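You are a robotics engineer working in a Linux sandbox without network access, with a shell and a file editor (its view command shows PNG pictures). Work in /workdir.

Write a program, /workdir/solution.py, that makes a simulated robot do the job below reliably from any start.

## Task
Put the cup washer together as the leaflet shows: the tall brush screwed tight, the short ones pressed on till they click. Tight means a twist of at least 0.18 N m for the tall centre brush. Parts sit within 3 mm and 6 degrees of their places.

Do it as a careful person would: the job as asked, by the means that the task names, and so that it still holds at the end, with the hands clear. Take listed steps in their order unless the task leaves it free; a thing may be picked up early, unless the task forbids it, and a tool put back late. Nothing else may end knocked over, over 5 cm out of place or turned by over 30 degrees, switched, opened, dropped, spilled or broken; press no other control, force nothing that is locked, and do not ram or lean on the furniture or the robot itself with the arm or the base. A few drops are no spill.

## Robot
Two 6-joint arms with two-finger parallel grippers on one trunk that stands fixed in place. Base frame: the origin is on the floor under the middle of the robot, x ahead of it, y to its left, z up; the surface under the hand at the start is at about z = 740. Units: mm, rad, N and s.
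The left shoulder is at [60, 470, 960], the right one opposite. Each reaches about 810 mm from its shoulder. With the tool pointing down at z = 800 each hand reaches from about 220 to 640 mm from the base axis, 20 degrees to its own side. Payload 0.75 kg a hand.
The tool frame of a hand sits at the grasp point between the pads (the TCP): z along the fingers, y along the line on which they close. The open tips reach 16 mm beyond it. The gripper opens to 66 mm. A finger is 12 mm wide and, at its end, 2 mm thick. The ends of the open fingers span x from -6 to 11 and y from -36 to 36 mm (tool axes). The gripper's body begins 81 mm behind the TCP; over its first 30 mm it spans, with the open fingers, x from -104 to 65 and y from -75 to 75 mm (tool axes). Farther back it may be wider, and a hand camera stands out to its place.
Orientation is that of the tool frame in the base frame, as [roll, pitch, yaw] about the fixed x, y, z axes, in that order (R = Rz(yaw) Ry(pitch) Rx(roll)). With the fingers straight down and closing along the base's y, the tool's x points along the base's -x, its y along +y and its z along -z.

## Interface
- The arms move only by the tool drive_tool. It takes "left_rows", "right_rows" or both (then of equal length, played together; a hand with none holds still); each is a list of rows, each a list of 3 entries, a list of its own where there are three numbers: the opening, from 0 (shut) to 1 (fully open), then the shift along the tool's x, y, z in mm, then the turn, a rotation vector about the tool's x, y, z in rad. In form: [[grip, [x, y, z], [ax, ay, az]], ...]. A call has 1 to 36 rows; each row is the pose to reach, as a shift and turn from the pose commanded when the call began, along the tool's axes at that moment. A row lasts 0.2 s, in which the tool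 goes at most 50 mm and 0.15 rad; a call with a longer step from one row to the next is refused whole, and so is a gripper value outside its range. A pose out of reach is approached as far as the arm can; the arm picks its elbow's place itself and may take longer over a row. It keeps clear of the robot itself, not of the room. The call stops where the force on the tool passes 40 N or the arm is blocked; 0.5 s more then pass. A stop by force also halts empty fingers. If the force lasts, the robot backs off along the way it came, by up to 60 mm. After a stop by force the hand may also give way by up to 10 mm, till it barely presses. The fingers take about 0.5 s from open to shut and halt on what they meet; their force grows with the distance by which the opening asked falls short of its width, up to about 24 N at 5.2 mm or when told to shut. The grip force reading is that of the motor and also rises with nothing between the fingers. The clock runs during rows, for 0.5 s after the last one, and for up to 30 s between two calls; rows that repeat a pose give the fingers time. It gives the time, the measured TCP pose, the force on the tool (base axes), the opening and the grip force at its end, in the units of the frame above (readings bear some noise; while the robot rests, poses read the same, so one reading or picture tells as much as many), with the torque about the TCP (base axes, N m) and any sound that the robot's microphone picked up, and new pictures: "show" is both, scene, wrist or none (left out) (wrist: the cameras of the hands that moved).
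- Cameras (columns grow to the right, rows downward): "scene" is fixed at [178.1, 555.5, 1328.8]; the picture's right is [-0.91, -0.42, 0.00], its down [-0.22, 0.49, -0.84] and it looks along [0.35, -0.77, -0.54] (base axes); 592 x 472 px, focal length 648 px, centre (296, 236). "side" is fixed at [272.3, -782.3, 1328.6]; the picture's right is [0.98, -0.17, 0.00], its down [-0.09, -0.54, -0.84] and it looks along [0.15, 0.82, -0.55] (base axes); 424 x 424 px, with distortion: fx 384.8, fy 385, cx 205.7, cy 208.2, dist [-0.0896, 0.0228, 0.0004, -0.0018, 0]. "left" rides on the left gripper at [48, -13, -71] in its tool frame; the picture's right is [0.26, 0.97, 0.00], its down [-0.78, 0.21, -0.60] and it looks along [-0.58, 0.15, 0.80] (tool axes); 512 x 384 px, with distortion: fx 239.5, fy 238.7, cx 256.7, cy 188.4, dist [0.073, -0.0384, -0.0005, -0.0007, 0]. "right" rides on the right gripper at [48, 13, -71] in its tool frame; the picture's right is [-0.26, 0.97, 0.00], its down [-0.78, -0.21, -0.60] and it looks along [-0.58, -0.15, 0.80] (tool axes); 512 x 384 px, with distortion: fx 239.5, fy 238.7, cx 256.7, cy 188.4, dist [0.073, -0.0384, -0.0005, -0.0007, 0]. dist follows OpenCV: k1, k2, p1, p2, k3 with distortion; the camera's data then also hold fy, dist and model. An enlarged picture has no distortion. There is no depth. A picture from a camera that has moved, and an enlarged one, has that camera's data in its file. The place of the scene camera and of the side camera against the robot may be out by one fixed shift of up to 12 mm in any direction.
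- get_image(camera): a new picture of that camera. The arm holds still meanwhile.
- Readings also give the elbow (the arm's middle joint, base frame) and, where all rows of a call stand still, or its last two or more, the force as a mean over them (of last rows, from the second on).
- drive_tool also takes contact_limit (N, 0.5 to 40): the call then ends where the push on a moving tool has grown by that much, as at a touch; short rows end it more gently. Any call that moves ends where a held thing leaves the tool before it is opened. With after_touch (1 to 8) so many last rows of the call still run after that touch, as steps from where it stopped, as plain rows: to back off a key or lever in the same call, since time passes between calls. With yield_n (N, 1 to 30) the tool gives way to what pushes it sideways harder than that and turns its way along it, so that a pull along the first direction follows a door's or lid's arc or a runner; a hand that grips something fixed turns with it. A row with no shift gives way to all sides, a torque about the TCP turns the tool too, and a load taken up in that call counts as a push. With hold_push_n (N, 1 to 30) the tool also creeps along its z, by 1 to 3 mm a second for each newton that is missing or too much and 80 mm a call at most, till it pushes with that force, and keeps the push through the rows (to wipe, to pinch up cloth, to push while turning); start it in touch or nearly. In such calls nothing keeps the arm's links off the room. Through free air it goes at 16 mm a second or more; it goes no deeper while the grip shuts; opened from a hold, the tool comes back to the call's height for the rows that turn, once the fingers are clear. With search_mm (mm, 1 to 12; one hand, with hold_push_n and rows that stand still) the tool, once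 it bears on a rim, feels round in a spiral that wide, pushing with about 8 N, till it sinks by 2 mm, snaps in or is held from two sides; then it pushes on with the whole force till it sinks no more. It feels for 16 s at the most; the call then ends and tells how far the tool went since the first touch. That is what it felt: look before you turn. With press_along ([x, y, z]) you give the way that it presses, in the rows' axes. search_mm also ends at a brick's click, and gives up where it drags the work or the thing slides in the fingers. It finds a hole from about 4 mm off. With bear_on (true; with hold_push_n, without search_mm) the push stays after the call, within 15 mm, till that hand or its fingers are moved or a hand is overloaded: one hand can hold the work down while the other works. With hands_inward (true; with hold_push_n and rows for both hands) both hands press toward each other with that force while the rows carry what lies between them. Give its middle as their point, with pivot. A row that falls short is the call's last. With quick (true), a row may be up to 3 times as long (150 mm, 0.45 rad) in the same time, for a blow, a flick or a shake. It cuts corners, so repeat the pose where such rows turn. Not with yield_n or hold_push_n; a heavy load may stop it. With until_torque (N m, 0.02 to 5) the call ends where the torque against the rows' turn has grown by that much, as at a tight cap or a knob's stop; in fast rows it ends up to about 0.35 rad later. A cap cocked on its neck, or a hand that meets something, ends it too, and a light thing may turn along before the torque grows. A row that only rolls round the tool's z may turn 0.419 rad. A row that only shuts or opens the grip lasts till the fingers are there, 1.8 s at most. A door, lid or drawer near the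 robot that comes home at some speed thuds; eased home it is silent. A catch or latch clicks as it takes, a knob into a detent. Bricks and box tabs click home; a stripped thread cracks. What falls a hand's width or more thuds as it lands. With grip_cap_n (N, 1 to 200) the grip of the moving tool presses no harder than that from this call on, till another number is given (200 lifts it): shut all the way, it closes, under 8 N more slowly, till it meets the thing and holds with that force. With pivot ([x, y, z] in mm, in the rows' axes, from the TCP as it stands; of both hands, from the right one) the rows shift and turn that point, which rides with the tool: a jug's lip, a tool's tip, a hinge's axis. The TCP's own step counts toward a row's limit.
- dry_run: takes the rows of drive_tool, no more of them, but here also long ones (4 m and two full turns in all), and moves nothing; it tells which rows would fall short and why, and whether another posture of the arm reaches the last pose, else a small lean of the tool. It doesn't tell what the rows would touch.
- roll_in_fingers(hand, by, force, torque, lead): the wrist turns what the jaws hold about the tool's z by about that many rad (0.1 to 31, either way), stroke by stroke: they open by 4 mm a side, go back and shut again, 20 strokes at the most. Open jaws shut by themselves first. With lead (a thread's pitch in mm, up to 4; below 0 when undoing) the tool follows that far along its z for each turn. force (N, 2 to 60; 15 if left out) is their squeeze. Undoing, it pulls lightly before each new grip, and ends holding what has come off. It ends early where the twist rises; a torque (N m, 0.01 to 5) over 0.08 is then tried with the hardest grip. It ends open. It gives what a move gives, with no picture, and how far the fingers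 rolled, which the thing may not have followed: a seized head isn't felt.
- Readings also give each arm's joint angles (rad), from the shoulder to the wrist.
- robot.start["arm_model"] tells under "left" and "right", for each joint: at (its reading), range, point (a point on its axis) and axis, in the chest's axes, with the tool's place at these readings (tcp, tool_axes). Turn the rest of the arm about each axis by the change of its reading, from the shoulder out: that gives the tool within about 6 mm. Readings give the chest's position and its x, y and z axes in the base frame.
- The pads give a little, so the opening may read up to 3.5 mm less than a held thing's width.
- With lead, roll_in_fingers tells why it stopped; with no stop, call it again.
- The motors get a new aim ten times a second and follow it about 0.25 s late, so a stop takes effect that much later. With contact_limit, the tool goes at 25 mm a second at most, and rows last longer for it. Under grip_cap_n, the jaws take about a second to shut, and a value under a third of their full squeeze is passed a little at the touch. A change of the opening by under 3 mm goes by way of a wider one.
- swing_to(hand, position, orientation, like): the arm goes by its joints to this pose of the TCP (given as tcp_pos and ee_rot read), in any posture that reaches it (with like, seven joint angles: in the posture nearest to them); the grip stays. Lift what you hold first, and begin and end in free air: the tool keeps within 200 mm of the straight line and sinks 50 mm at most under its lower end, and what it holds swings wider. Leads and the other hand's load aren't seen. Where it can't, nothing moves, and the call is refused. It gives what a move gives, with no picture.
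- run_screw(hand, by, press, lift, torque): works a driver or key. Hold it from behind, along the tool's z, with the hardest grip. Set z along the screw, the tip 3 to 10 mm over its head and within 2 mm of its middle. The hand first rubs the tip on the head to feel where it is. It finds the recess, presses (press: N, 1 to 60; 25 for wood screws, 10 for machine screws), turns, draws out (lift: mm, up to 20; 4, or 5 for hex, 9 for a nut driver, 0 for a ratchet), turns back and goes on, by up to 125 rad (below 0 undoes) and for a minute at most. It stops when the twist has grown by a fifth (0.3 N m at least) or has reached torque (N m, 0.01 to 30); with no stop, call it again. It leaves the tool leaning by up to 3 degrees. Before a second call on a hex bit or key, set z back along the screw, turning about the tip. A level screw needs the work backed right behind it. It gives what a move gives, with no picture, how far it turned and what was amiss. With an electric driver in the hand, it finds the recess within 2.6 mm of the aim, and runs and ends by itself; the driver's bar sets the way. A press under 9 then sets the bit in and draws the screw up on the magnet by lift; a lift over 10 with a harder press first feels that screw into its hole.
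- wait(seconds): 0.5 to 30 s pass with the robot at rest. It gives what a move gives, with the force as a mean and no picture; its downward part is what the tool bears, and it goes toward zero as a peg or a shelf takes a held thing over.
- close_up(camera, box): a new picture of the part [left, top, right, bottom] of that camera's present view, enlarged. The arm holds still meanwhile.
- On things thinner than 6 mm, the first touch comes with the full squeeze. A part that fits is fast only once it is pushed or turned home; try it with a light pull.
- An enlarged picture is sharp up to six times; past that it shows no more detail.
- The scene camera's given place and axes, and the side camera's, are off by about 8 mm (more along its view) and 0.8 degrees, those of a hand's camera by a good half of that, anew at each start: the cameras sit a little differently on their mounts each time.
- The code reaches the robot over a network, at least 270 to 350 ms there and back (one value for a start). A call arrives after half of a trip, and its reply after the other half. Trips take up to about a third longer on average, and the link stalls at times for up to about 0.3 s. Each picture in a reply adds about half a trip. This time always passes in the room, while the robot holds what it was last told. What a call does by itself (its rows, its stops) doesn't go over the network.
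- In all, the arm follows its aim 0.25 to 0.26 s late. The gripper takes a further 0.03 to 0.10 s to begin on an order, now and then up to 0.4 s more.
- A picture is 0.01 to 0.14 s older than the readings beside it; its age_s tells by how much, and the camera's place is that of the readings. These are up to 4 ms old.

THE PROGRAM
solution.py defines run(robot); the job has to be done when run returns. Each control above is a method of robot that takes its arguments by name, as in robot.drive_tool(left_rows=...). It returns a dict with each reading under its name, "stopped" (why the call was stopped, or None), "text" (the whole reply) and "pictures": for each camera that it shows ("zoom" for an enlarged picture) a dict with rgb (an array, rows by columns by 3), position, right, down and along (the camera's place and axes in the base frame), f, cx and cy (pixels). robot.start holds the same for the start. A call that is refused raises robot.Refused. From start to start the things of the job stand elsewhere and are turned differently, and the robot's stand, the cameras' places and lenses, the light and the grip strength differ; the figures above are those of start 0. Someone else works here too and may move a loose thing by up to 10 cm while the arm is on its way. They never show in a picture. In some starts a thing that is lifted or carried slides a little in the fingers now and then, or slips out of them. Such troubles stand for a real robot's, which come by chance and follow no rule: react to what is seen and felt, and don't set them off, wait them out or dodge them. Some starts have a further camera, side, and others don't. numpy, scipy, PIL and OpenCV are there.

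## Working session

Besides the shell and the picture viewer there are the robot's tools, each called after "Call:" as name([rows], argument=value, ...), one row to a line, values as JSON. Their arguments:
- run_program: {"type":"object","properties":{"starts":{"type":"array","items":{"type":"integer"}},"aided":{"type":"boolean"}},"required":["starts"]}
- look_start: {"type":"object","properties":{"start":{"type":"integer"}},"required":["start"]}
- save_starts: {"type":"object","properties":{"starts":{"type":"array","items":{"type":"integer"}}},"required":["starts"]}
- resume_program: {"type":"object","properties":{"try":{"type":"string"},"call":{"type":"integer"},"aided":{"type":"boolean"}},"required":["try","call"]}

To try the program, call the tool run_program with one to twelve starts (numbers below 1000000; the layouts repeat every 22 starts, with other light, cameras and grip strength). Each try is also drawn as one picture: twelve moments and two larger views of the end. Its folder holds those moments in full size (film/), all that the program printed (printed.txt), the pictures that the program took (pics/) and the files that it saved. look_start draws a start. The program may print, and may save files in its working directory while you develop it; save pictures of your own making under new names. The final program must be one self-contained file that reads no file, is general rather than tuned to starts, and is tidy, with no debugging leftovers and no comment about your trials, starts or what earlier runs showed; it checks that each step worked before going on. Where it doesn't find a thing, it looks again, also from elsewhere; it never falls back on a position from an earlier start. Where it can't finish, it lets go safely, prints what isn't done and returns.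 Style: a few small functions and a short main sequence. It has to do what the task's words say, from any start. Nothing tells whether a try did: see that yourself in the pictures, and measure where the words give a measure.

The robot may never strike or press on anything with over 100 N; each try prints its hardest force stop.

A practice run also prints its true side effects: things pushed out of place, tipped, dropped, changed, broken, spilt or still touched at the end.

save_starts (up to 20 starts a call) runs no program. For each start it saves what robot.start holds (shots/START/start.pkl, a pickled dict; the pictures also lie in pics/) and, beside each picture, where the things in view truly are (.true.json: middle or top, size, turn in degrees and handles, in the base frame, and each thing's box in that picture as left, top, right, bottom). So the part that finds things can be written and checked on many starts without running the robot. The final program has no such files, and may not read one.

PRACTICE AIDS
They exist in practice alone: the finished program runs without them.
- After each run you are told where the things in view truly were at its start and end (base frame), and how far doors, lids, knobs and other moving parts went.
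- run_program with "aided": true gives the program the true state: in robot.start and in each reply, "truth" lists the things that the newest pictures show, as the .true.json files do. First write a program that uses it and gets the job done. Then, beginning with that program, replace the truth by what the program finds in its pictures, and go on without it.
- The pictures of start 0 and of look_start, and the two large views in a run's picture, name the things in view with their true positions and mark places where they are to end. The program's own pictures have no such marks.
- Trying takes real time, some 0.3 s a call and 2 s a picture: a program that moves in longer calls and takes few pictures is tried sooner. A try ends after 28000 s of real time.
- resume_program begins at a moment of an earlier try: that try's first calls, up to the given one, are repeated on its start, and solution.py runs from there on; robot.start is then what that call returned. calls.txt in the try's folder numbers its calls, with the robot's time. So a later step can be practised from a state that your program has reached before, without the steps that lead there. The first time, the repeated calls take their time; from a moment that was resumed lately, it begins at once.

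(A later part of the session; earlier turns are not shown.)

View /workdir/tmp/ends_032.png

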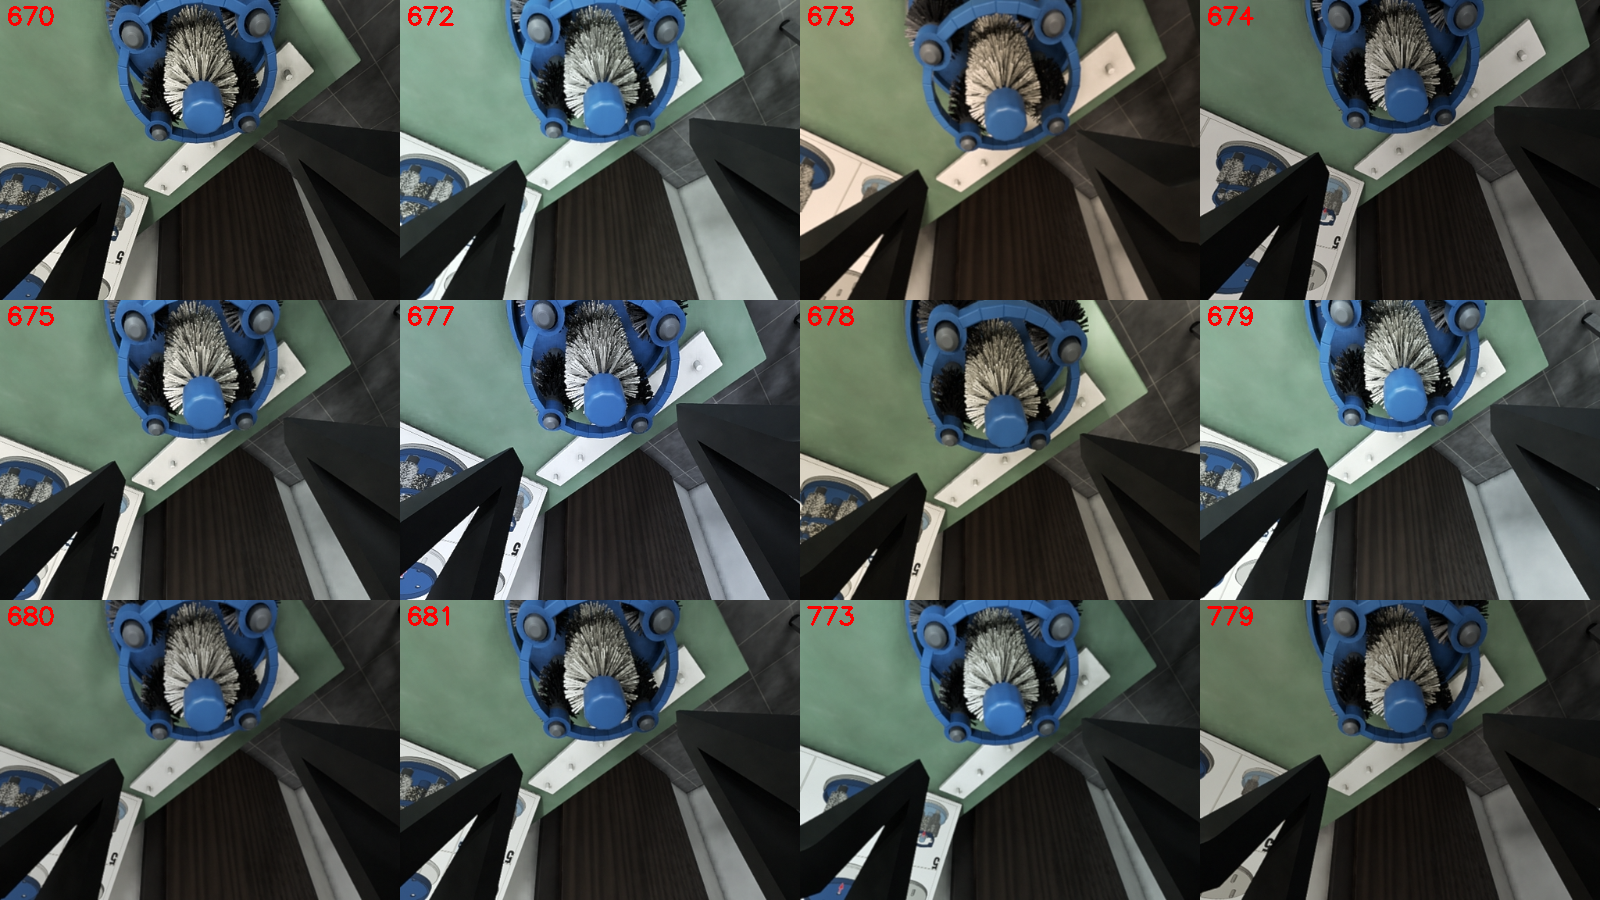

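View /workdir/runs/032_start680/film.png

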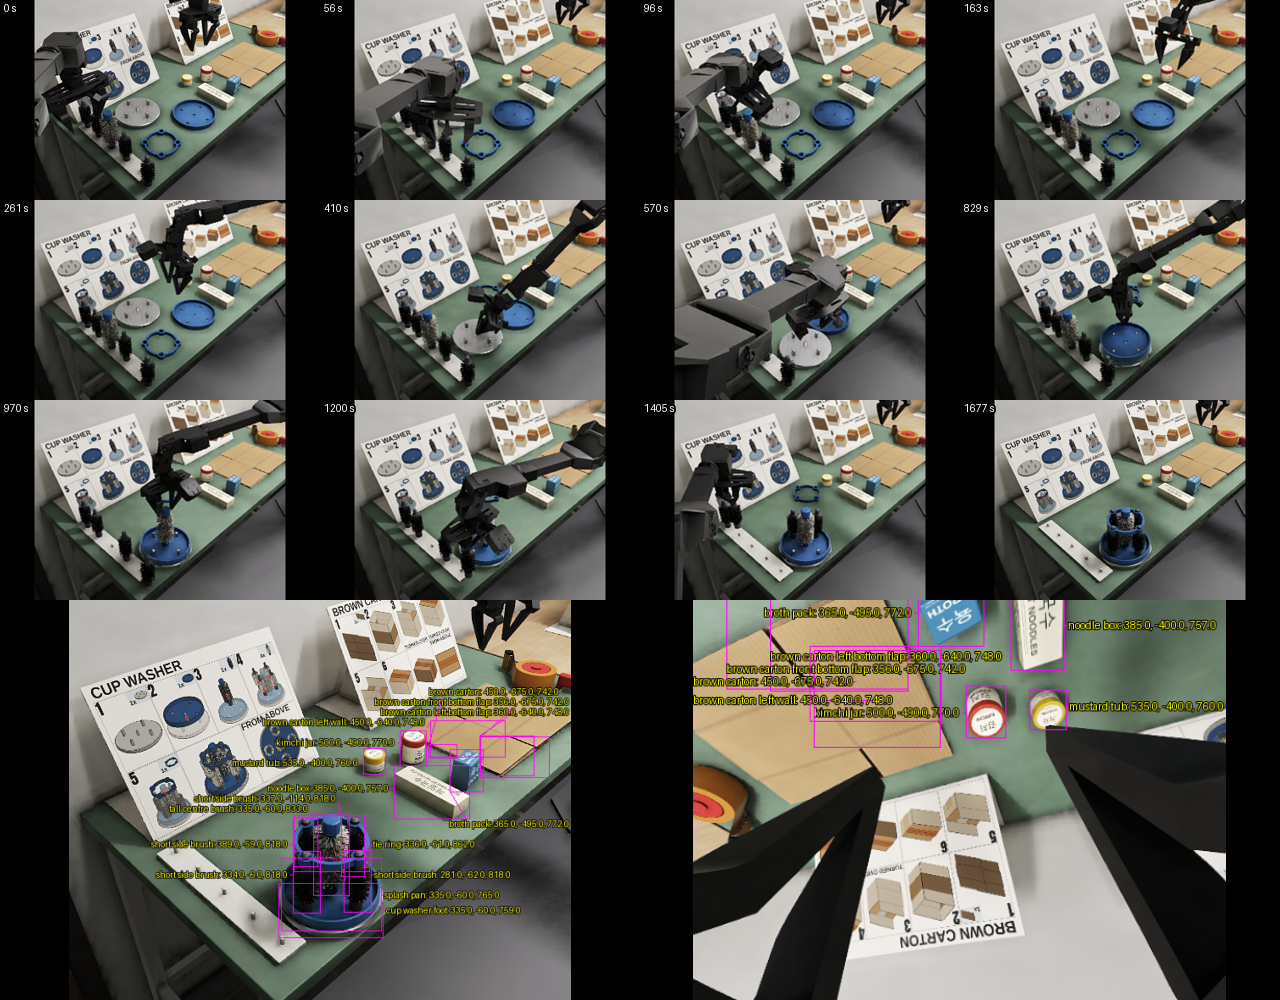

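```bash
cd /workdir && cat > tmp/slip.py <<'E'
import sys,glob,cv2,numpy as np
rows=[]
for run in sys.argv[1:]:
    calls=[l.split() for l in open('runs/'+run+'/calls.txt') if l[0].isdigit()]
    zs=sorted(glob.glob('runs/'+run+'/pics/*_zoom.png'),key=lambda n:int(n.split('/')[-1].split('_')[0]))
    sw=[int(c[0]) for c in calls if c[3]=='swing_to'][4::2]
    for n in sw:
        k=sum(c[3]=='close_up' for c in calls[:n])
        print(run,'re-survey at call',n,calls[n-1][1],'s',' '.join(c[3][0] for c in calls[n-25:n]))
        ims=[cv2.resize(cv2.imread(zs[j]),(320,240)) for j in (k-1,k,k+2,k+5,k+8)]
        cv2.putText(ims[0],'%s #%d'%(run[-3:],n),(6,24),0,.7,(0,0,255),2);rows.append(np.hstack(ims))
cv2.imwrite('tmp/slip.png',np.vstack(rows))
E
python tmp/slip.py 031_start662 032_start680
```

```text
031_start662 re-survey at call 187 471.9 s d d d d d d c d d c d d c d d d d c d d d d d d s
031_start662 re-survey at call 511 1226.3 s d d c d d c d d d d c d c d d d d d d d d d d d s
032_start680 re-survey at call 208 516.0 s d c d d d d d c d c d d d d d d d d d d d d d d s
```

View /workdir/tmp/slip.png

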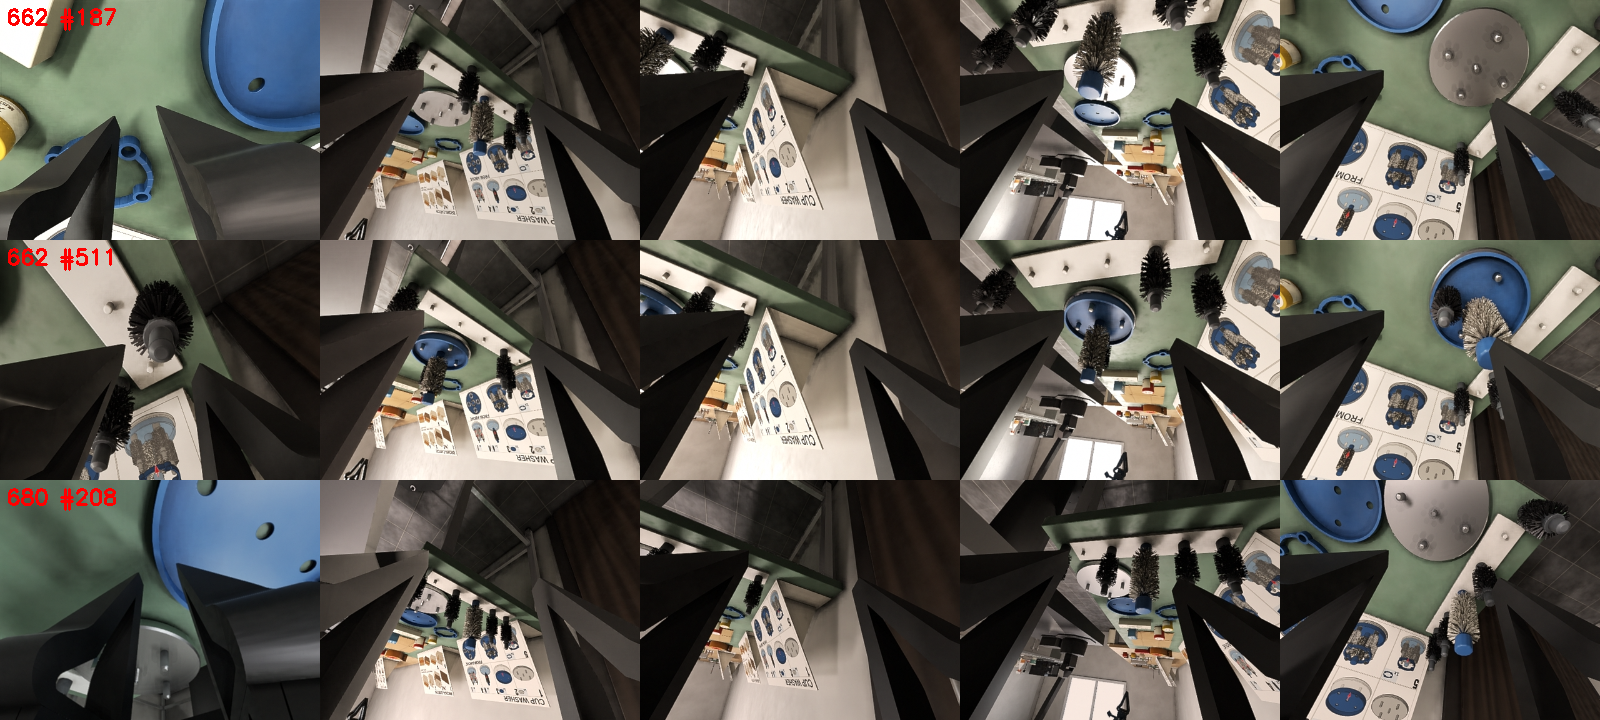

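Call:
run_program(starts=[882,883,887,888,889,891,893,896,898,901,997,1001], aided=false)

```text
start 882: the program ran to its end; ended at 1565 s after 646 calls; force stops 0; side effects: none; picture: runs/033_start882/film.png
truly, at the start (base frame, mm): cup washer foot middle [485.0, -15.0, 759.0], turned -90.0 degrees; splash pan middle [337.0, -162.0, 749.0], turned -87.0 degrees; tie ring middle [308.0, 35.0, 746.0], turned -45.0 degrees; tall centre brush middle [410.0, 160.0, 821.0], turned 90.0 degrees; short side brush middle [223.0, 168.0, 798.0], turned 101.0 degrees; short side brush middle [335.0, 205.0, 798.0], turned -97.0 degrees; short side brush middle [504.0, 200.0, 798.0], turned -123.0 degrees; short side brush middle [559.0, 113.0, 798.0], turned -93.0 degrees; brush rack middle [410.0, 160.0, 750.0], turned -90.0 degrees; noodle box middle [335.0, -300.0, 757.0], turned -2.0 degrees; mustard tub middle [485.0, -300.0, 760.0], turned -90.0 degrees; cup washer leaflet middle [695.0, -35.0, 873.0], turned -90.0 degrees; broth pack middle [315.0, -395.0, 772.0], turned -84.0 degrees; kimchi jar middle [450.0, -390.0, 770.0], turned -90.0 degrees
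truly, at the end (base frame, mm): cup washer foot middle [359.0, 37.0, 759.0], turned -92.0 degrees; splash pan middle [359.0, 36.0, 765.0], turned -92.0 degrees; tie ring middle [359.0, 37.0, 862.0], turned -2.0 degrees; tall centre brush middle [359.0, 37.0, 833.0], turned 67.0 degrees; short side brush middle [305.0, 39.0, 818.0], turned -172.0 degrees; short side brush middle [357.0, -17.0, 818.0], turned -167.0 degrees; short side brush middle [413.0, 35.0, 818.0], turned -80.0 degrees; short side brush middle [362.0, 91.0, 818.0], turned -141.0 degrees; broth pack middle [315.0, -395.0, 772.0], turned -84.0 degrees; brown carton left bottom flap middle [310.0, -540.0, 748.0], turned to 0.0 degrees (shut 90.0, open 0.0); brown carton left wall middle [400.0, -540.0, 748.0], turned to 2.0 degrees (shut 90.0, open 0.0); kimchi jar middle [450.0, -390.0, 770.0], turned -90.0 degrees; brown carton front bottom flap middle [306.0, -575.0, 742.0], turned to 0.0 degrees (shut 90.0, open 0.0); brown carton left top flap middle [490.0, -540.0, 748.0], turned to 0.0 degrees (shut 90.0, open 0.0); noodle box middle [335.0, -300.0, 757.0], turned -2.0 degrees; brown carton front top flap middle [494.0, -575.0, 742.0], turned to 0.0 degrees (shut 90.0, open 0.0)
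truly, parts that move: brown carton left wall turns from 90 (shut) to 0 (open) degrees: 2 at the start, 2 to 2 on the way, 2 at the end; brown carton left top flap turns from 90 (shut) to 0 (open) degrees: 0 at the start, 0 to 0 on the way, 0 at the end; brown carton front top flap turns from 90 (shut) to 0 (open) degrees: 0 at the start, 0 to 0 on the way, 0 at the end; brown carton left bottom flap turns from 90 (shut) to 0 (open) degrees: 0 at the start, 0 to 0 on the way, 0 at the end; brown carton front bottom flap turns from 90 (shut) to 0 (open) degrees: 0 at the start, 0 to 0 on the way, 0 at the end
Mishap: of the parts I find only: foot, pan, ring, tall, short, short, short
The cup washer is put together.

start 883: the program ran to its end; ended at 4281 s after 1602 calls; force stops 0; side effects: none; picture: runs/033_start883/film.png
truly, at the start (base frame, mm): cup washer foot middle [535.0, -115.0, 759.0], turned -90.0 degrees; splash pan middle [363.0, -245.0, 749.0], turned -79.0 degrees; tie ring middle [358.0, -65.0, 746.0], turned -45.0 degrees; tall centre brush middle [460.0, 60.0, 821.0], turned 90.0 degrees; short side brush middle [288.0, 106.0, 798.0], turned -157.0 degrees; short side brush middle [386.0, 60.0, 806.0], turned 90.0 degrees; short side brush middle [537.0, 40.0, 806.0], turned -122.0 degrees; short side brush middle [592.0, 105.0, 798.0], turned -23.0 degrees; brush rack middle [460.0, 60.0, 750.0], turned -90.0 degrees; noodle box middle [385.0, -400.0, 757.0], turned -2.0 degrees; mustard tub middle [535.0, -400.0, 760.0], turned -90.0 degrees; broth pack middle [365.0, -495.0, 772.0], turned -84.0 degrees; kimchi jar middle [500.0, -490.0, 770.0], turned -90.0 degrees; cup washer leaflet middle [744.0, -110.0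, 873.0], turned -90.0 degrees
truly, at the end (base frame, mm): cup washer foot middle [345.0, -66.0, 759.0], turned -91.0 degrees; splash pan middle [364.0, -250.0, 749.0], turned -180.0 degrees; tie ring middle [523.0, -285.0, 746.0], turned 90.0 degrees; tall centre brush middle [460.0, 60.0, 821.0], turned 90.0 degrees; short side brush middle [288.0, 106.0, 798.0], turned -157.0 degrees; short side brush middle [386.0, 60.0, 806.0], turned 90.0 degrees; short side brush middle [537.0, 40.0, 806.0], turned -122.0 degrees; short side brush middle [592.0, 105.0, 798.0], turned -23.0 degrees; broth pack middle [365.0, -495.0, 772.0], turned -84.0 degrees; noodle box middle [385.0, -400.0, 757.0], turned -2.0 degrees; kimchi jar middle [500.0, -490.0, 770.0], turned -90.0 degrees; brown carton left bottom flap middle [360.0, -640.0, 748.0], turned to 0.0 degrees (shut 90.0, open 0.0); mustard tub middle [535.0, -400.0, 760.0], turned -90.0 degrees; brown carton left wall middle [450.0, -640.0, 748.0], turned to 2.0 degrees (shut 90.0, open 0.0); brown carton front bottom flap middle [356.0, -675.0, 742.0], turned to 0.0 degrees (shut 90.0, open 0.0); brown carton middle [450.0, -675.0, 742.0], turned -90.0 degrees
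truly, parts that move: brown carton left bottom flap turns from 90 (shut) to 0 (open) degrees: 0 at the start, 0 to 0 on the way, 0 at the end; brown carton left wall turns from 90 (shut) to 0 (open) degrees: 2 at the start, 2 to 2 on the way, 2 at the end; brown carton front bottom flap turns from 90 (shut) to 0 (open) degrees: 0 at the start, 0 to 0 on the way, 0 at the end; brown carton left top flap turns from 90 (shut) to 0 (open) degrees: 0 at the start, 0 to 0 on the way, 0 at the end; brown carton back bottom flap turns from 90 (shut) to 0 (open) degrees: 0 at the start, 0 to 0 on the way, 0 at the end
Mishap: the foot is not where it should be
Mishap: the foot is not where it should be
Mishap: the foot is not where it should be
Mishap: the foot is not where it should be
Mishap: the foot is not where it should be
Mishap: the foot is not where it should be
Mishap: the foot is not where it should be
Mishap: the foot is not where it should be
Mishap: the foot is not where it should be
Stopped: too many mishaps in one step. Not mounted: splash pan, tall brush, short brush, short brush, short brush, short brush, tie ring

start 887: the program ran to its end; ended at 1568 s after 663 calls; force stops 0; side effects: none; picture: runs/033_start887/film.png
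truly, at the start (base frame, mm): cup washer foot middle [485.0, -65.0, 759.0], turned -90.0 degrees; splash pan middle [326.0, -200.0, 749.0], turned -70.0 degrees; tie ring middle [308.0, -15.0, 746.0], turned -45.0 degrees; tall centre brush middle [410.0, 110.0, 821.0], turned 90.0 degrees; short side brush middle [276.0, 136.0, 806.0], turned 27.0 degrees; short side brush middle [336.0, 110.0, 806.0], turned 90.0 degrees; short side brush middle [484.0, 127.0, 806.0], turned -21.0 degrees; short side brush middle [573.0, 26.0, 760.0], turned -165.0 degrees; brush rack middle [410.0, 110.0, 750.0], turned -90.0 degrees; noodle box middle [335.0, -350.0, 757.0], turned -2.0 degrees; mustard tub middle [485.0, -350.0, 760.0], turned -90.0 degrees; kimchi jar middle [450.0, -440.0, 770.0], turned -90.0 degrees; broth pack middle [315.0, -445.0, 772.0], turned -84.0 degrees; cup washer leaflet middle [698.0, -91.0, 873.0], turned -89.0 degrees
truly, at the end (base frame, mm): cup washer foot middle [295.0, -12.0, 759.0], turned -90.0 degrees; splash pan middle [295.0, -13.0, 765.0], turned -90.0 degrees; tie ring middle [295.0, -11.0, 862.0], turned 0.0 degrees; tall centre brush middle [295.0, -12.0, 833.0], turned 31.0 degrees; short side brush middle [349.0, -12.0, 818.0], turned 74.0 degrees; short side brush middle [241.0, -12.0, 818.0], turned 135.0 degrees; short side brush middle [295.0, -66.0, 818.0], turned -65.0 degrees; short side brush middle [295.0, 42.0, 818.0], turned -112.0 degrees; broth pack middle [315.0, -445.0, 772.0], turned -84.0 degrees; kimchi jar middle [450.0, -440.0, 770.0], turned -90.0 degrees; brown carton left bottom flap middle [310.0, -590.0, 748.0], turned to 0.0 degrees (shut 90.0, open 0.0); brown carton left wall middle [400.0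, -590.0, 748.0], turned to 2.0 degrees (shut 90.0, open 0.0); noodle box middle [335.0, -350.0, 757.0], turned -2.0 degrees; brown carton front bottom flap middle [306.0, -625.0, 742.0], turned to 0.0 degrees (shut 90.0, open 0.0); brown carton middle [400.0, -625.0, 742.0], turned -90.0 degrees; brown carton left top flap middle [490.0, -590.0, 748.0], turned to 0.0 degrees (shut 90.0, open 0.0)
truly, parts that move: brown carton left wall turns from 90 (shut) to 0 (open) degrees: 2 at the start, 2 to 2 on the way, 2 at the end; brown carton left bottom flap turns from 90 (shut) to 0 (open) degrees: 0 at the start, 0 to 0 on the way, 0 at the end; brown carton front bottom flap turns from 90 (shut) to 0 (open) degrees: 0 at the start, 0 to 0 on the way, 0 at the end; brown carton left top flap turns from 90 (shut) to 0 (open) degrees: 0 at the start, 0 to 0 on the way, 0 at the end; brown carton front top flap turns from 90 (shut) to 0 (open) degrees: 0 at the start, 0 to 0 on the way, 0 at the end
The cup washer is put together.

start 888: the program ran to its end; ended at 1631 s after 678 calls; force stops 0; side effects: none; picture: runs/033_start888/film.png
truly, at the start (base frame, mm): cup washer foot middle [541.0, -41.0, 759.0], turned -94.0 degrees; splash pan middle [366.0, -202.0, 749.0], turned -75.0 degrees; tie ring middle [358.0, -15.0, 746.0], turned -45.0 degrees; tall centre brush middle [460.0, 110.0, 821.0], turned 90.0 degrees; short side brush middle [279.0, 130.0, 798.0], turned -131.0 degrees; short side brush middle [386.0, 110.0, 806.0], turned 90.0 degrees; short side brush middle [534.0, 110.0, 806.0], turned 90.0 degrees; short side brush middle [600.0, 153.0, 798.0], turned 79.0 degrees; noodle box middle [385.0, -350.0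, 757.0], turned -2.0 degrees; brush rack middle [460.0, 110.0, 750.0], turned -90.0 degrees; broth pack middle [365.0, -445.0, 772.0], turned -84.0 degrees; mustard tub middle [535.0, -350.0, 760.0], turned -90.0 degrees; kimchi jar middle [500.0, -440.0, 770.0], turned -90.0 degrees
truly, at the end (base frame, mm): cup washer foot middle [351.0, -14.0, 759.0], turned -96.0 degrees; splash pan middle [350.0, -14.0, 765.0], turned -95.0 degrees; tie ring middle [351.0, -13.0, 862.0], turned -6.0 degrees; tall centre brush middle [351.0, -14.0, 833.0], turned 64.0 degrees; short side brush middle [297.0, -9.0, 818.0], turned -135.0 degrees; short side brush middle [345.0, -68.0, 818.0], turned 39.0 degrees; short side brush middle [404.0, -19.0, 818.0], turned 106.0 degrees; short side brush middle [356.0, 40.0, 818.0], turned 28.0 degrees; broth pack middle [365.0, -445.0, 772.0], turned -84.0 degrees; kimchi jar middle [500.0, -440.0, 770.0], turned -90.0 degrees; brown carton left bottom flap middle [360.0, -590.0, 748.0], turned to 0.0 degrees (shut 90.0, open 0.0); noodle box middle [385.0, -350.0, 757.0], turned -2.0 degrees; brown carton left wall middle [450.0, -590.0, 748.0], turned to 2.0 degrees (shut 90.0, open 0.0); brown carton front bottom flap middle [356.0, -625.0, 742.0], turned to 0.0 degrees (shut 90.0, open 0.0); brown carton middle [450.0, -625.0, 742.0], turned -90.0 degrees; brown carton left top flap middle [540.0, -590.0, 748.0], turned to 0.0 degrees (shut 90.0, open 0.0)
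truly, parts that move: brown carton left bottom flap turns from 90 (shut) to 0 (open) degrees: 0 at the start, 0 to 0 on the way, 0 at the end; brown carton left wall turns from 90 (shut) to 0 (open) degrees: 2 at the start, 2 to 2 on the way, 2 at the end; brown carton front bottom flap turns from 90 (shut) to 0 (open) degrees: 0 at the start, 0 to 0 on the way, 0 at the end; brown carton left top flap turns from 90 (shut) to 0 (open) degrees: 0 at the start, 0 to 0 on the way, 0 at the end
Mishap: the splash pan is not where it should be
The cup washer is put together.

start 889: the program ran to its end; ended at 1402 s after 606 calls; force stops 0; side effects: none; picture: runs/033_start889/film.png
truly, at the start (base frame, mm): cup washer foot middle [526.0, -33.0, 759.0], turned -92.0 degrees; splash pan middle [375.0, -140.0, 749.0], turned -78.0 degrees; tie ring middle [348.0, 40.0, 746.0], turned -1.0 degrees; tall centre brush middle [499.0, 172.0, 821.0], turned 94.0 degrees; short side brush middle [292.0, 200.0, 798.0], turned -67.0 degrees; short side brush middle [401.0, 180.0, 806.0], turned -41.0 degrees; short side brush middle [515.0, 94.0, 798.0], turned 173.0 degrees; short side brush middle [713.0, 179.0, 798.0], turned 48.0 degrees; brush rack middle [460.0, 160.0, 750.0], turned -90.0 degrees; noodle box middle [385.0, -300.0, 757.0], turned -2.0 degrees; mustard tub middle [535.0, -300.0, 760.0], turned -90.0 degrees; broth pack middle [365.0, -395.0, 772.0], turned -84.0 degrees; cup washer leaflet middle [729.0, -108.0, 873.0], turned -91.0 degrees; kimchi jar middle [500.0, -390.0, 770.0], turned -90.0 degrees
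truly, at the end (base frame, mm): cup washer foot middle [383.0, 38.0, 759.0], turned -94.0 degrees; splash pan middle [383.0, 38.0, 765.0], turned 176.0 degrees; tie ring middle [384.0, 39.0, 862.0], turned -4.0 degrees; tall centre brush middle [383.0, 38.0, 833.0], turned 47.0 degrees; short side brush middle [379.0, -16.0, 818.0], turned 63.0 degrees; short side brush middle [437.0, 35.0, 818.0], turned -20.0 degrees; short side brush middle [329.0, 42.0, 818.0], turned 168.0 degrees; short side brush middle [387.0, 92.0, 818.0], turned -23.0 degrees; broth pack middle [365.0, -395.0, 772.0], turned -84.0 degrees; brown carton left bottom flap middle [360.0, -540.0, 748.0], turned to 0.0 degrees (shut 90.0, open 0.0); brown carton left wall middle [450.0, -540.0, 748.0], turned to 2.0 degrees (shut 90.0, open 0.0); brown carton front bottom flap middle [356.0, -575.0, 742.0], turned to 0.0 degrees (shut 90.0, open 0.0); kimchi jar middle [500.0, -390.0, 770.0], turned -90.0 degrees; brown carton middle [450.0, -575.0, 742.0], turned -90.0 degrees; noodle box middle [385.0, -300.0, 757.0], turned -2.0 degrees; brown carton left top flap middle [540.0, -540.0, 748.0], turned to 0.0 degrees (shut 90.0, open 0.0)
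truly, parts that move: brown carton left bottom flap turns from 90 (shut) to 0 (open) degrees: 0 at the start, 0 to 0 on the way, 0 at the end; brown carton left wall turns from 90 (shut) to 0 (open) degrees: 2 at the start, 2 to 2 on the way, 2 at the end; brown carton front bottom flap turns from 90 (shut) to 0 (open) degrees: 0 at the start, 0 to 0 on the way, 0 at the end; brown carton left top flap turns from 90 (shut) to 0 (open) degrees: 0 at the start, 0 to 0 on the way, 0 at the end; brown carton front top flap turns from 90 (shut) to 0 (open) degrees: 0 at the start, 0 to 0 on the way, 0 at the end
The cup washer is put together.

start 891: the program ran to its end; ended at 1477 s after 632 calls; force stops 0; side effects: none; picture: runs/033_start891/film.png
truly, at the start (base frame, mm): cup washer foot middle [535.0, -115.0, 759.0], turned -90.0 degrees; splash pan middle [383.0, -250.0, 749.0], turned -77.0 degrees; tie ring middle [358.0, -65.0, 746.0], turned -45.0 degrees; tall centre brush middle [460.0, 60.0, 821.0], turned 90.0 degrees; short side brush middle [293.0, 105.0, 798.0], turned 158.0 degrees; short side brush middle [386.0, 60.0, 806.0], turned 90.0 degrees; short side brush middle [544.0, -21.0, 772.0], turned 36.0 degrees; short side brush middle [613.0, 74.0, 806.0], turned 75.0 degrees; brush rack middle [460.0, 60.0, 750.0], turned -90.0 degrees; noodle box middle [385.0, -400.0, 757.0], turned -2.0 degrees; mustard tub middle [535.0, -400.0, 760.0], turned -90.0 degrees; broth pack middle [365.0, -495.0, 772.0], turned -84.0 degrees
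truly, at the end (base frame, mm): cup washer foot middle [350.0, -65.0, 759.0], turned -92.0 degrees; splash pan middle [350.0, -66.0, 765.0], turned 178.0 degrees; tie ring middle [351.0, -66.0, 862.0], turned -91.0 degrees; tall centre brush middle [350.0, -65.0, 833.0], turned 2.0 degrees; short side brush middle [296.0, -64.0, 818.0], turned 133.0 degrees; short side brush middle [349.0, -119.0, 818.0], turned 89.0 degrees; short side brush middle [404.0, -67.0, 818.0], turned 149.0 degrees; short side brush middle [352.0, -11.0, 818.0], turned 29.0 degrees; broth pack middle [365.0, -495.0, 772.0], turned -84.0 degrees; noodle box middle [385.0, -400.0, 757.0], turned -2.0 degrees; kimchi jar middle [500.0, -490.0, 770.0], turned -90.0 degrees; brown carton left bottom flap middle [360.0, -640.0, 748.0], turned to 0.0 degrees (shut 90.0, open 0.0); mustard tub middle [535.0, -400.0, 760.0], turned -90.0 degrees; brown carton left wall middle [450.0, -640.0, 748.0], turned to 2.0 degrees (shut 90.0, open 0.0); brown carton front bottom flap middle [356.0, -675.0, 742.0], turned to 0.0 degrees (shut 90.0, open 0.0); brown carton middle [450.0, -675.0, 742.0], turned -90.0 degrees
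truly, parts that move: brown carton left bottom flap turns from 90 (shut) to 0 (open) degrees: 0 at the start, 0 to 0 on the way, 0 at the end; brown carton left wall turns from 90 (shut) to 0 (open) degrees: 2 at the start, 2 to 2 on the way, 2 at the end; brown carton front bottom flap turns from 90 (shut) to 0 (open) degrees: 0 at the start, 0 to 0 on the way, 0 at the end; brown carton left top flap turns from 90 (shut) to 0 (open) degrees: 0 at the start, 0 to 0 on the way, 0 at the end; brown carton front top flap turns from 90 (shut) to 0 (open) degrees: 0 at the start, 0 to 0 on the way, 0 at the end
The cup washer is put together.

start 893: the program ran to its end; ended at 2899 s after 1168 calls; force stops 0; side effects: none; picture: runs/033_start893/film.png
truly, at the start (base frame, mm): cup washer foot middle [472.0, -93.0, 759.0], turned -80.0 degrees; splash pan middle [325.0, -190.0, 749.0], turned -78.0 degrees; tie ring middle [273.0, 14.0, 746.0], turned -91.0 degrees; tall centre brush middle [398.0, 127.0, 821.0], turned 89.0 degrees; short side brush middle [275.0, 152.0, 806.0], turned -57.0 degrees; short side brush middle [324.0, 128.0, 806.0], turned 89.0 degrees; short side brush middle [542.0, 60.0, 798.0], turned 130.0 degrees; short side brush middle [540.0, 125.0, 806.0], turned 89.0 degrees; brush rack middle [398.0, 127.0, 750.0], turned -91.0 degrees; noodle box middle [335.0, -350.0, 757.0], turned -2.0 degrees; mustard tub middle [485.0, -350.0, 760.0], turned -90.0 degrees; broth pack middle [315.0, -445.0, 772.0], turned -84.0 degrees; kimchi jar middle [450.0, -440.0, 770.0], turned -90.0 degrees; cup washer leaflet middle [690.0, -113.0, 873.0], turned -90.0 degrees
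truly, at the end (base frame, mm): cup washer foot middle [322.0, 5.0, 759.0], turned -77.0 degrees; splash pan middle [322.0, 5.0, 765.0], turned -77.0 degrees; tie ring middle [321.0, 5.0, 862.0], turned -77.0 degrees; tall centre brush middle [322.0, 5.0, 833.0], turned 61.0 degrees; short side brush middle [334.0, -48.0, 818.0], turned -88.0 degrees; short side brush middle [374.0, 17.0, 818.0], turned 147.0 degrees; short side brush middle [310.0, 57.0, 818.0], turned 114.0 degrees; short side brush middle [269.0, -7.0, 818.0], turned 133.0 degrees; broth pack middle [315.0, -445.0, 772.0], turned -84.0 degrees; kimchi jar middle [450.0, -440.0, 770.0], turned -90.0 degrees; brown carton left wall middle [400.0, -590.0, 748.0], turned to 2.0 degrees (shut 90.0, open 0.0); brown carton left bottom flap middle [310.0, -590.0, 748.0], turned to 0.0 degrees (shut 90.0, open 0.0); noodle box middle [335.0, -350.0, 757.0], turned -2.0 degrees; brown carton middle [400.0, -625.0, 742.0], turned -90.0 degrees; brown carton front bottom flap middle [306.0, -625.0, 742.0], turned to 0.0 degrees (shut 90.0, open 0.0); brown carton left top flap middle [490.0, -590.0, 748.0], turned to 0.0 degrees (shut 90.0, open 0.0)
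truly, parts that move: brown carton left wall turns from 90 (shut) to 0 (open) degrees: 2 at the start, 2 to 2 on the way, 2 at the end; brown carton left bottom flap turns from 90 (shut) to 0 (open) degrees: 0 at the start, 0 to 0 on the way, 0 at the end; brown carton front bottom flap turns from 90 (shut) to 0 (open) degrees: 0 at the start, 0 to 0 on the way, 0 at the end; brown carton left top flap turns from 90 (shut) to 0 (open) degrees: 0 at the start, 0 to 0 on the way, 0 at the end; brown carton front top flap turns from 90 (shut) to 0 (open) degrees: 0 at the start, 0 to 0 on the way, 0 at the end
Mishap: stopped in row 12 (right hand): the held thing left the tool; the commanded pose is now the measured one
Mishap: the short brush does not sit in its place
Mishap: stopped in row 2 (right hand): the held thing left the tool; the commanded pose is now the measured one
Mishap: stopped in row 12 (left hand): the held thing left the tool; the commanded pose is now the measured one
Mishap: stopped in row 11 (left hand): the held thing left the tool; the commanded pose is now the measured one
The cup washer is put together.

start 896: the program ran to its end; ended at 1336 s after 567 calls; force stops 0; side effects: none; picture: runs/033_start896/film.png
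truly, at the start (base frame, mm): cup washer foot middle [547.0, 26.0, 759.0], turned -90.0 degrees; splash pan middle [446.0, -162.0, 749.0], turned -77.0 degrees; tie ring middle [358.0, 35.0, 746.0], turned -45.0 degrees; tall centre brush middle [460.0, 160.0, 821.0], turned 90.0 degrees; short side brush middle [288.0, 209.0, 798.0], turned 91.0 degrees; short side brush middle [386.0, 203.0, 798.0], turned 124.0 degrees; short side brush middle [534.0, 160.0, 806.0], turned 90.0 degrees; short side brush middle [605.0, 200.0, 798.0], turned 27.0 degrees; brush rack middle [460.0, 160.0, 750.0], turned -90.0 degrees; noodle box middle [385.0, -300.0, 757.0], turned -2.0 degrees
truly, at the end (base frame, mm): cup washer foot middle [354.0, 33.0, 759.0], turned -93.0 degrees; splash pan middle [354.0, 33.0, 765.0], turned -93.0 degrees; tie ring middle [354.0, 33.0, 862.0], turned -3.0 degrees; tall centre brush middle [354.0, 33.0, 833.0], turned 65.0 degrees; short side brush middle [300.0, 36.0, 818.0], turned 133.0 degrees; short side brush middle [351.0, -21.0, 818.0], turned 76.0 degrees; short side brush middle [408.0, 30.0, 818.0], turned 110.0 degrees; short side brush middle [357.0, 87.0, 818.0], turned -21.0 degrees; broth pack middle [365.0, -395.0, 772.0], turned -84.0 degrees; brown carton left bottom flap middle [360.0, -540.0, 748.0], turned to 0.0 degrees (shut 90.0, open 0.0); brown carton left wall middle [450.0, -540.0, 748.0], turned to 2.0 degrees (shut 90.0, open 0.0); brown carton front bottom flap middle [356.0, -575.0, 742.0], turned to 0.0 degrees (shut 90.0, open 0.0); kimchi jar middle [500.0, -390.0, 770.0], turned -90.0 degrees; brown carton middle [450.0, -575.0, 742.0], turned -90.0 degrees; noodle box middle [385.0, -300.0, 757.0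], turned -2.0 degrees; brown carton left top flap middle [540.0, -540.0, 748.0], turned to 0.0 degrees (shut 90.0, open 0.0)
truly, parts that move: brown carton left bottom flap turns from 90 (shut) to 0 (open) degrees: 0 at the start, 0 to 0 on the way, 0 at the end; brown carton left wall turns from 90 (shut) to 0 (open) degrees: 2 at the start, 2 to 2 on the way, 2 at the end; brown carton front bottom flap turns from 90 (shut) to 0 (open) degrees: 0 at the start, 0 to 0 on the way, 0 at the end; brown carton left top flap turns from 90 (shut) to 0 (open) degrees: 0 at the start, 0 to 0 on the way, 0 at the end; brown carton front top flap turns from 90 (shut) to 0 (open) degrees: 0 at the start, 0 to 0 on the way, 0 at the end
The cup washer is put together.

start 898: the program ran to its end; ended at 1759 s after 723 calls; force stops 0; side effects: none; picture: runs/033_start898/film.png
truly, at the start (base frame, mm): cup washer foot middle [585.0, 35.0, 759.0], turned -90.0 degrees; splash pan middle [425.0, -90.0, 749.0], turned -78.0 degrees; tie ring middle [408.0, 85.0, 746.0], turned -45.0 degrees; tall centre brush middle [510.0, 210.0, 821.0], turned 90.0 degrees; short side brush middle [343.0, 257.0, 798.0], turned 43.0 degrees; short side brush middle [436.0, 210.0, 806.0], turned 90.0 degrees; short side brush middle [576.0, 236.0, 806.0], turned 175.0 degrees; short side brush middle [664.0, 225.0, 806.0], turned 89.0 degrees; brush rack middle [510.0, 210.0, 750.0], turned -90.0 degrees; noodle box middle [435.0, -250.0, 757.0], turned -2.0 degrees; broth pack middle [415.0, -345.0, 772.0], turned -84.0 degrees
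truly, at the end (base frame, mm): cup washer foot middle [390.0, 65.0, 759.0], turned -98.0 degrees; splash pan middle [390.0, 65.0, 765.0], turned 172.0 degrees; tie ring middle [390.0, 66.0, 862.0], turned -8.0 degrees; tall centre brush middle [390.0, 65.0, 833.0], turned 15.0 degrees; short side brush middle [398.0, 119.0, 818.0], turned -11.0 degrees; short side brush middle [444.0, 58.0, 818.0], turned 104.0 degrees; short side brush middle [383.0, 12.0, 818.0], turned 98.0 degrees; short side brush middle [337.0, 73.0, 818.0], turned 57.0 degrees; brown carton left bottom flap middle [410.0, -490.0, 748.0], turned to 0.0 degrees (shut 90.0, open 0.0); brown carton front bottom flap middle [406.0, -525.0, 742.0], turned to 0.0 degrees (shut 90.0, open 0.0); broth pack middle [415.0, -345.0, 772.0], turned -84.0 degrees; brown carton left wall middle [500.0, -490.0, 748.0], turned to 2.0 degrees (shut 90.0, open 0.0); brown carton back bottom flap middle [406.0, -675.0, 751.0], turned to 0.0 degrees (shut 90.0, open 0.0); kimchi jar middle [550.0, -340.0, 770.0], turned -90.0 degrees; brown carton back wall middle [500.0, -675.0, 751.0], turned to 178.0 degrees (shut 90.0, open 0.0); brown carton left top flap middle [590.0, -490.0, 748.0], turned to 0.0 degrees (shut 90.0, open 0.0)
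truly, parts that move: brown carton left bottom flap turns from 90 (shut) to 0 (open) degrees: 0 at the start, 0 to 0 on the way, 0 at the end; brown carton front bottom flap turns from 90 (shut) to 0 (open) degrees: 0 at the start, 0 to 0 on the way, 0 at the end; brown carton left wall turns from 90 (shut) to 0 (open) degrees: 2 at the start, 2 to 2 on the way, 2 at the end; brown carton back bottom flap turns from 90 (shut) to 0 (open) degrees: 0 at the start, 0 to 0 on the way, 0 at the end; brown carton back wall turns from 90 (shut) to 0 (open) degrees: 178 at the start, 178 to 178 on the way, 178 at the end; brown carton left top flap turns from 90 (shut) to 0 (open) degrees: 0 at the start, 0 to 0 on the way, 0 at the end; brown carton front top flap turns from 90 (shut) to 0 (open) degrees: 0 at the start, 0 to 0 on the way, 0 at the end
Mishap: the splash pan is not where it should be
The cup washer is put together.

start 901: the program ran to its end; ended at 1989 s after 813 calls; force stops 0; side effects: none; picture: runs/033_start901/film.png
truly, at the start (base frame, mm): cup washer foot middle [535.0, -15.0, 759.0], turned -90.0 degrees; splash pan middle [384.0, -152.0, 749.0], turned -90.0 degrees; tie ring middle [358.0, 35.0, 746.0], turned -45.0 degrees; tall centre brush middle [415.0, 170.0, 821.0], turned -84.0 degrees; short side brush middle [321.0, 206.0, 798.0], turned 67.0 degrees; short side brush middle [548.0, -186.0, 798.0], turned -137.0 degrees; short side brush middle [568.0, 205.0, 798.0], turned -11.0 degrees; short side brush middle [605.0, 115.0, 798.0], turned 45.0 degrees; brush rack middle [460.0, 160.0, 750.0], turned -90.0 degrees; noodle box middle [385.0, -300.0, 757.0], turned -2.0 degrees; mustard tub middle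 [535.0, -300.0, 760.0], turned -90.0 degrees; broth pack middle [365.0, -395.0, 772.0], turned -84.0 degrees; kimchi jar middle [500.0, -390.0, 770.0], turned -90.0 degrees; cup washer leaflet middle [745.0, -35.0, 873.0], turned -90.0 degrees
truly, at the end (base frame, mm): cup washer foot middle [347.0, 36.0, 759.0], turned -92.0 degrees; splash pan middle [347.0, 36.0, 765.0], turned 178.0 degrees; tie ring middle [347.0, 36.0, 862.0], turned -91.0 degrees; tall centre brush middle [347.0, 36.0, 833.0], turned -109.0 degrees; short side brush middle [349.0, 90.0, 818.0], turned 66.0 degrees; short side brush middle [293.0, 38.0, 818.0], turned -160.0 degrees; short side brush middle [401.0, 35.0, 818.0], turned 11.0 degrees; short side brush middle [346.0, -18.0, 818.0], turned -23.0 degrees; broth pack middle [365.0, -395.0, 772.0], turned -84.0 degrees; brown carton left bottom flap middle [360.0, -540.0, 748.0], turned to 0.0 degrees (shut 90.0, open 0.0); brown carton front bottom flap middle [356.0, -575.0, 742.0], turned to 0.0 degrees (shut 90.0, open 0.0); brown carton left wall middle [450.0, -540.0, 748.0], turned to 2.0 degrees (shut 90.0, open 0.0); kimchi jar middle [500.0, -390.0, 770.0], turned -90.0 degrees; brown carton middle [450.0, -575.0, 742.0], turned -90.0 degrees; noodle box middle [385.0, -300.0, 757.0], turned -2.0 degrees; brown carton left top flap middle [540.0, -540.0, 748.0], turned to 0.0 degrees (shut 90.0, open 0.0)
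truly, parts that move: brown carton left bottom flap turns from 90 (shut) to 0 (open) degrees: 0 at the start, 0 to 0 on the way, 0 at the end; brown carton left wall turns from 90 (shut) to 0 (open) degrees: 2 at the start, 2 to 2 on the way, 2 at the end; brown carton front bottom flap turns from 90 (shut) to 0 (open) degrees: 0 at the start, 0 to 0 on the way, 0 at the end; brown carton left top flap turns from 90 (shut) to 0 (open) degrees: 0 at the start, 0 to 0 on the way, 0 at the end; brown carton front top flap turns from 90 (shut) to 0 (open) degrees: 0 at the start, 0 to 0 on the way, 0 at the end
Mishap: stopped in row 12 (left hand): the held thing left the tool; the commanded pose is now the measured one
Mishap: stopped in row 4 (right hand): the held thing left the tool; the commanded pose is now the measured one
The cup washer is put together.

start 997: the program ran to its end; ended at 1626 s after 679 calls; force stops 0; side effects: none; picture: runs/033_start997/film.png
truly, at the start (base frame, mm): cup washer foot middle [485.0, -65.0, 759.0], turned -90.0 degrees; splash pan middle [326.0, -200.0, 749.0], turned -70.0 degrees; tie ring middle [308.0, -15.0, 746.0], turned -45.0 degrees; tall centre brush middle [410.0, 110.0, 821.0], turned 90.0 degrees; short side brush middle [276.0, 136.0, 806.0], turned 27.0 degrees; short side brush middle [336.0, 110.0, 806.0], turned 90.0 degrees; short side brush middle [484.0, 127.0, 806.0], turned -21.0 degrees; short side brush middle [573.0, 26.0, 760.0], turned -165.0 degrees; brush rack middle [410.0, 110.0, 750.0], turned -90.0 degrees; noodle box middle [335.0, -350.0, 757.0], turned -2.0 degrees; mustard tub middle [485.0, -350.0, 760.0], turned -90.0 degrees; broth pack middle [315.0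, -445.0, 772.0], turned -84.0 degrees; kimchi jar middle [450.0, -440.0, 770.0], turned -90.0 degrees; cup washer leaflet middle [698.0, -91.0, 873.0], turned -89.0 degrees
truly, at the end (base frame, mm): cup washer foot middle [301.0, -17.0, 759.0], turned -92.0 degrees; splash pan middle [301.0, -17.0, 765.0], turned 178.0 degrees; tie ring middle [302.0, -17.0, 862.0], turned 88.0 degrees; tall centre brush middle [301.0, -17.0, 833.0], turned 24.0 degrees; short side brush middle [355.0, -19.0, 818.0], turned 73.0 degrees; short side brush middle [247.0, -15.0, 818.0], turned 133.0 degrees; short side brush middle [299.0, -71.0, 818.0], turned -67.0 degrees; short side brush middle [303.0, 37.0, 818.0], turned -102.0 degrees; broth pack middle [315.0, -445.0, 772.0], turned -84.0 degrees; kimchi jar middle [450.0, -440.0, 770.0], turned -90.0 degrees; brown carton left bottom flap middle [310.0, -590.0, 748.0], turned to 0.0 degrees (shut 90.0, open 0.0); brown carton left wall middle [400.0, -590.0, 748.0], turned to 2.0 degrees (shut 90.0, open 0.0); noodle box middle [335.0, -350.0, 757.0], turned -2.0 degrees; brown carton front bottom flap middle [306.0, -625.0, 742.0], turned to 0.0 degrees (shut 90.0, open 0.0); brown carton middle [400.0, -625.0, 742.0], turned -90.0 degrees; brown carton left top flap middle [490.0, -590.0, 748.0], turned to 0.0 degrees (shut 90.0, open 0.0)
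truly, parts that move: brown carton left wall turns from 90 (shut) to 0 (open) degrees: 2 at the start, 2 to 2 on the way, 2 at the end; brown carton left bottom flap turns from 90 (shut) to 0 (open) degrees: 0 at the start, 0 to 0 on the way, 0 at the end; brown carton front bottom flap turns from 90 (shut) to 0 (open) degrees: 0 at the start, 0 to 0 on the way, 0 at the end; brown carton left top flap turns from 90 (shut) to 0 (open) degrees: 0 at the start, 0 to 0 on the way, 0 at the end; brown carton front top flap turns from 90 (shut) to 0 (open) degrees: 0 at the start, 0 to 0 on the way, 0 at the end
The cup washer is put together.

start 1001: the program ran to its end; ended at 1427 s after 632 calls; force stops 0; side effects: none; picture: runs/033_start1001/film.png
truly, at the start (base frame, mm): cup washer foot middle [535.0, -115.0, 759.0], turned -90.0 degrees; splash pan middle [383.0, -250.0, 749.0], turned -77.0 degrees; tie ring middle [358.0, -65.0, 746.0], turned -45.0 degrees; tall centre brush middle [460.0, 60.0, 821.0], turned 90.0 degrees; short side brush middle [293.0, 105.0, 798.0], turned 158.0 degrees; short side brush middle [386.0, 60.0, 806.0], turned 90.0 degrees; short side brush middle [544.0, -21.0, 772.0], turned 36.0 degrees; short side brush middle [613.0, 74.0, 806.0], turned 75.0 degrees; brush rack middle [460.0, 60.0, 750.0], turned -90.0 degrees; noodle box middle [385.0, -400.0, 757.0], turned -2.0 degrees; broth pack middle [365.0, -495.0, 772.0], turned -84.0 degrees; mustard tub middle [535.0, -400.0, 760.0], turned -90.0 degrees
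truly, at the end (base frame, mm): cup washer foot middle [346.0, -65.0, 759.0], turned -90.0 degrees; splash pan middle [347.0, -65.0, 765.0], turned 180.0 degrees; tie ring middle [346.0, -66.0, 862.0], turned -90.0 degrees; tall centre brush middle [346.0, -65.0, 833.0], turned 33.0 degrees; short side brush middle [292.0, -65.0, 818.0], turned 1.0 degrees; short side brush middle [346.0, -119.0, 818.0], turned 90.0 degrees; short side brush middle [400.0, -65.0, 818.0], turned 150.0 degrees; short side brush middle [346.0, -11.0, 818.0], turned 30.0 degrees; broth pack middle [365.0, -495.0, 772.0], turned -84.0 degrees; noodle box middle [385.0, -400.0, 757.0], turned -2.0 degrees; kimchi jar middle [500.0, -490.0, 770.0], turned -90.0 degrees; brown carton left bottom flap middle [360.0, -640.0, 748.0], turned to 0.0 degrees (shut 90.0, open 0.0); mustard tub middle [535.0, -400.0, 760.0], turned -90.0 degrees; brown carton left wall middle [450.0, -640.0, 748.0], turned to 2.0 degrees (shut 90.0, open 0.0); brown carton front bottom flap middle [356.0, -675.0, 742.0], turned to 0.0 degrees (shut 90.0, open 0.0); brown carton middle [450.0, -675.0, 742.0], turned -90.0 degrees
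truly, parts that move: brown carton left bottom flap turns from 90 (shut) to 0 (open) degrees: 0 at the start, 0 to 0 on the way, 0 at the end; brown carton left wall turns from 90 (shut) to 0 (open) degrees: 2 at the start, 2 to 2 on the way, 2 at the end; brown carton front bottom flap turns from 90 (shut) to 0 (open) degrees: 0 at the start, 0 to 0 on the way, 0 at the end; brown carton left top flap turns from 90 (shut) to 0 (open) degrees: 0 at the start, 0 to 0 on the way, 0 at the end; brown carton front top flap turns from 90 (shut) to 0 (open) degrees: 0 at the start, 0 to 0 on the way, 0 at the end
The cup washer is put together.
```

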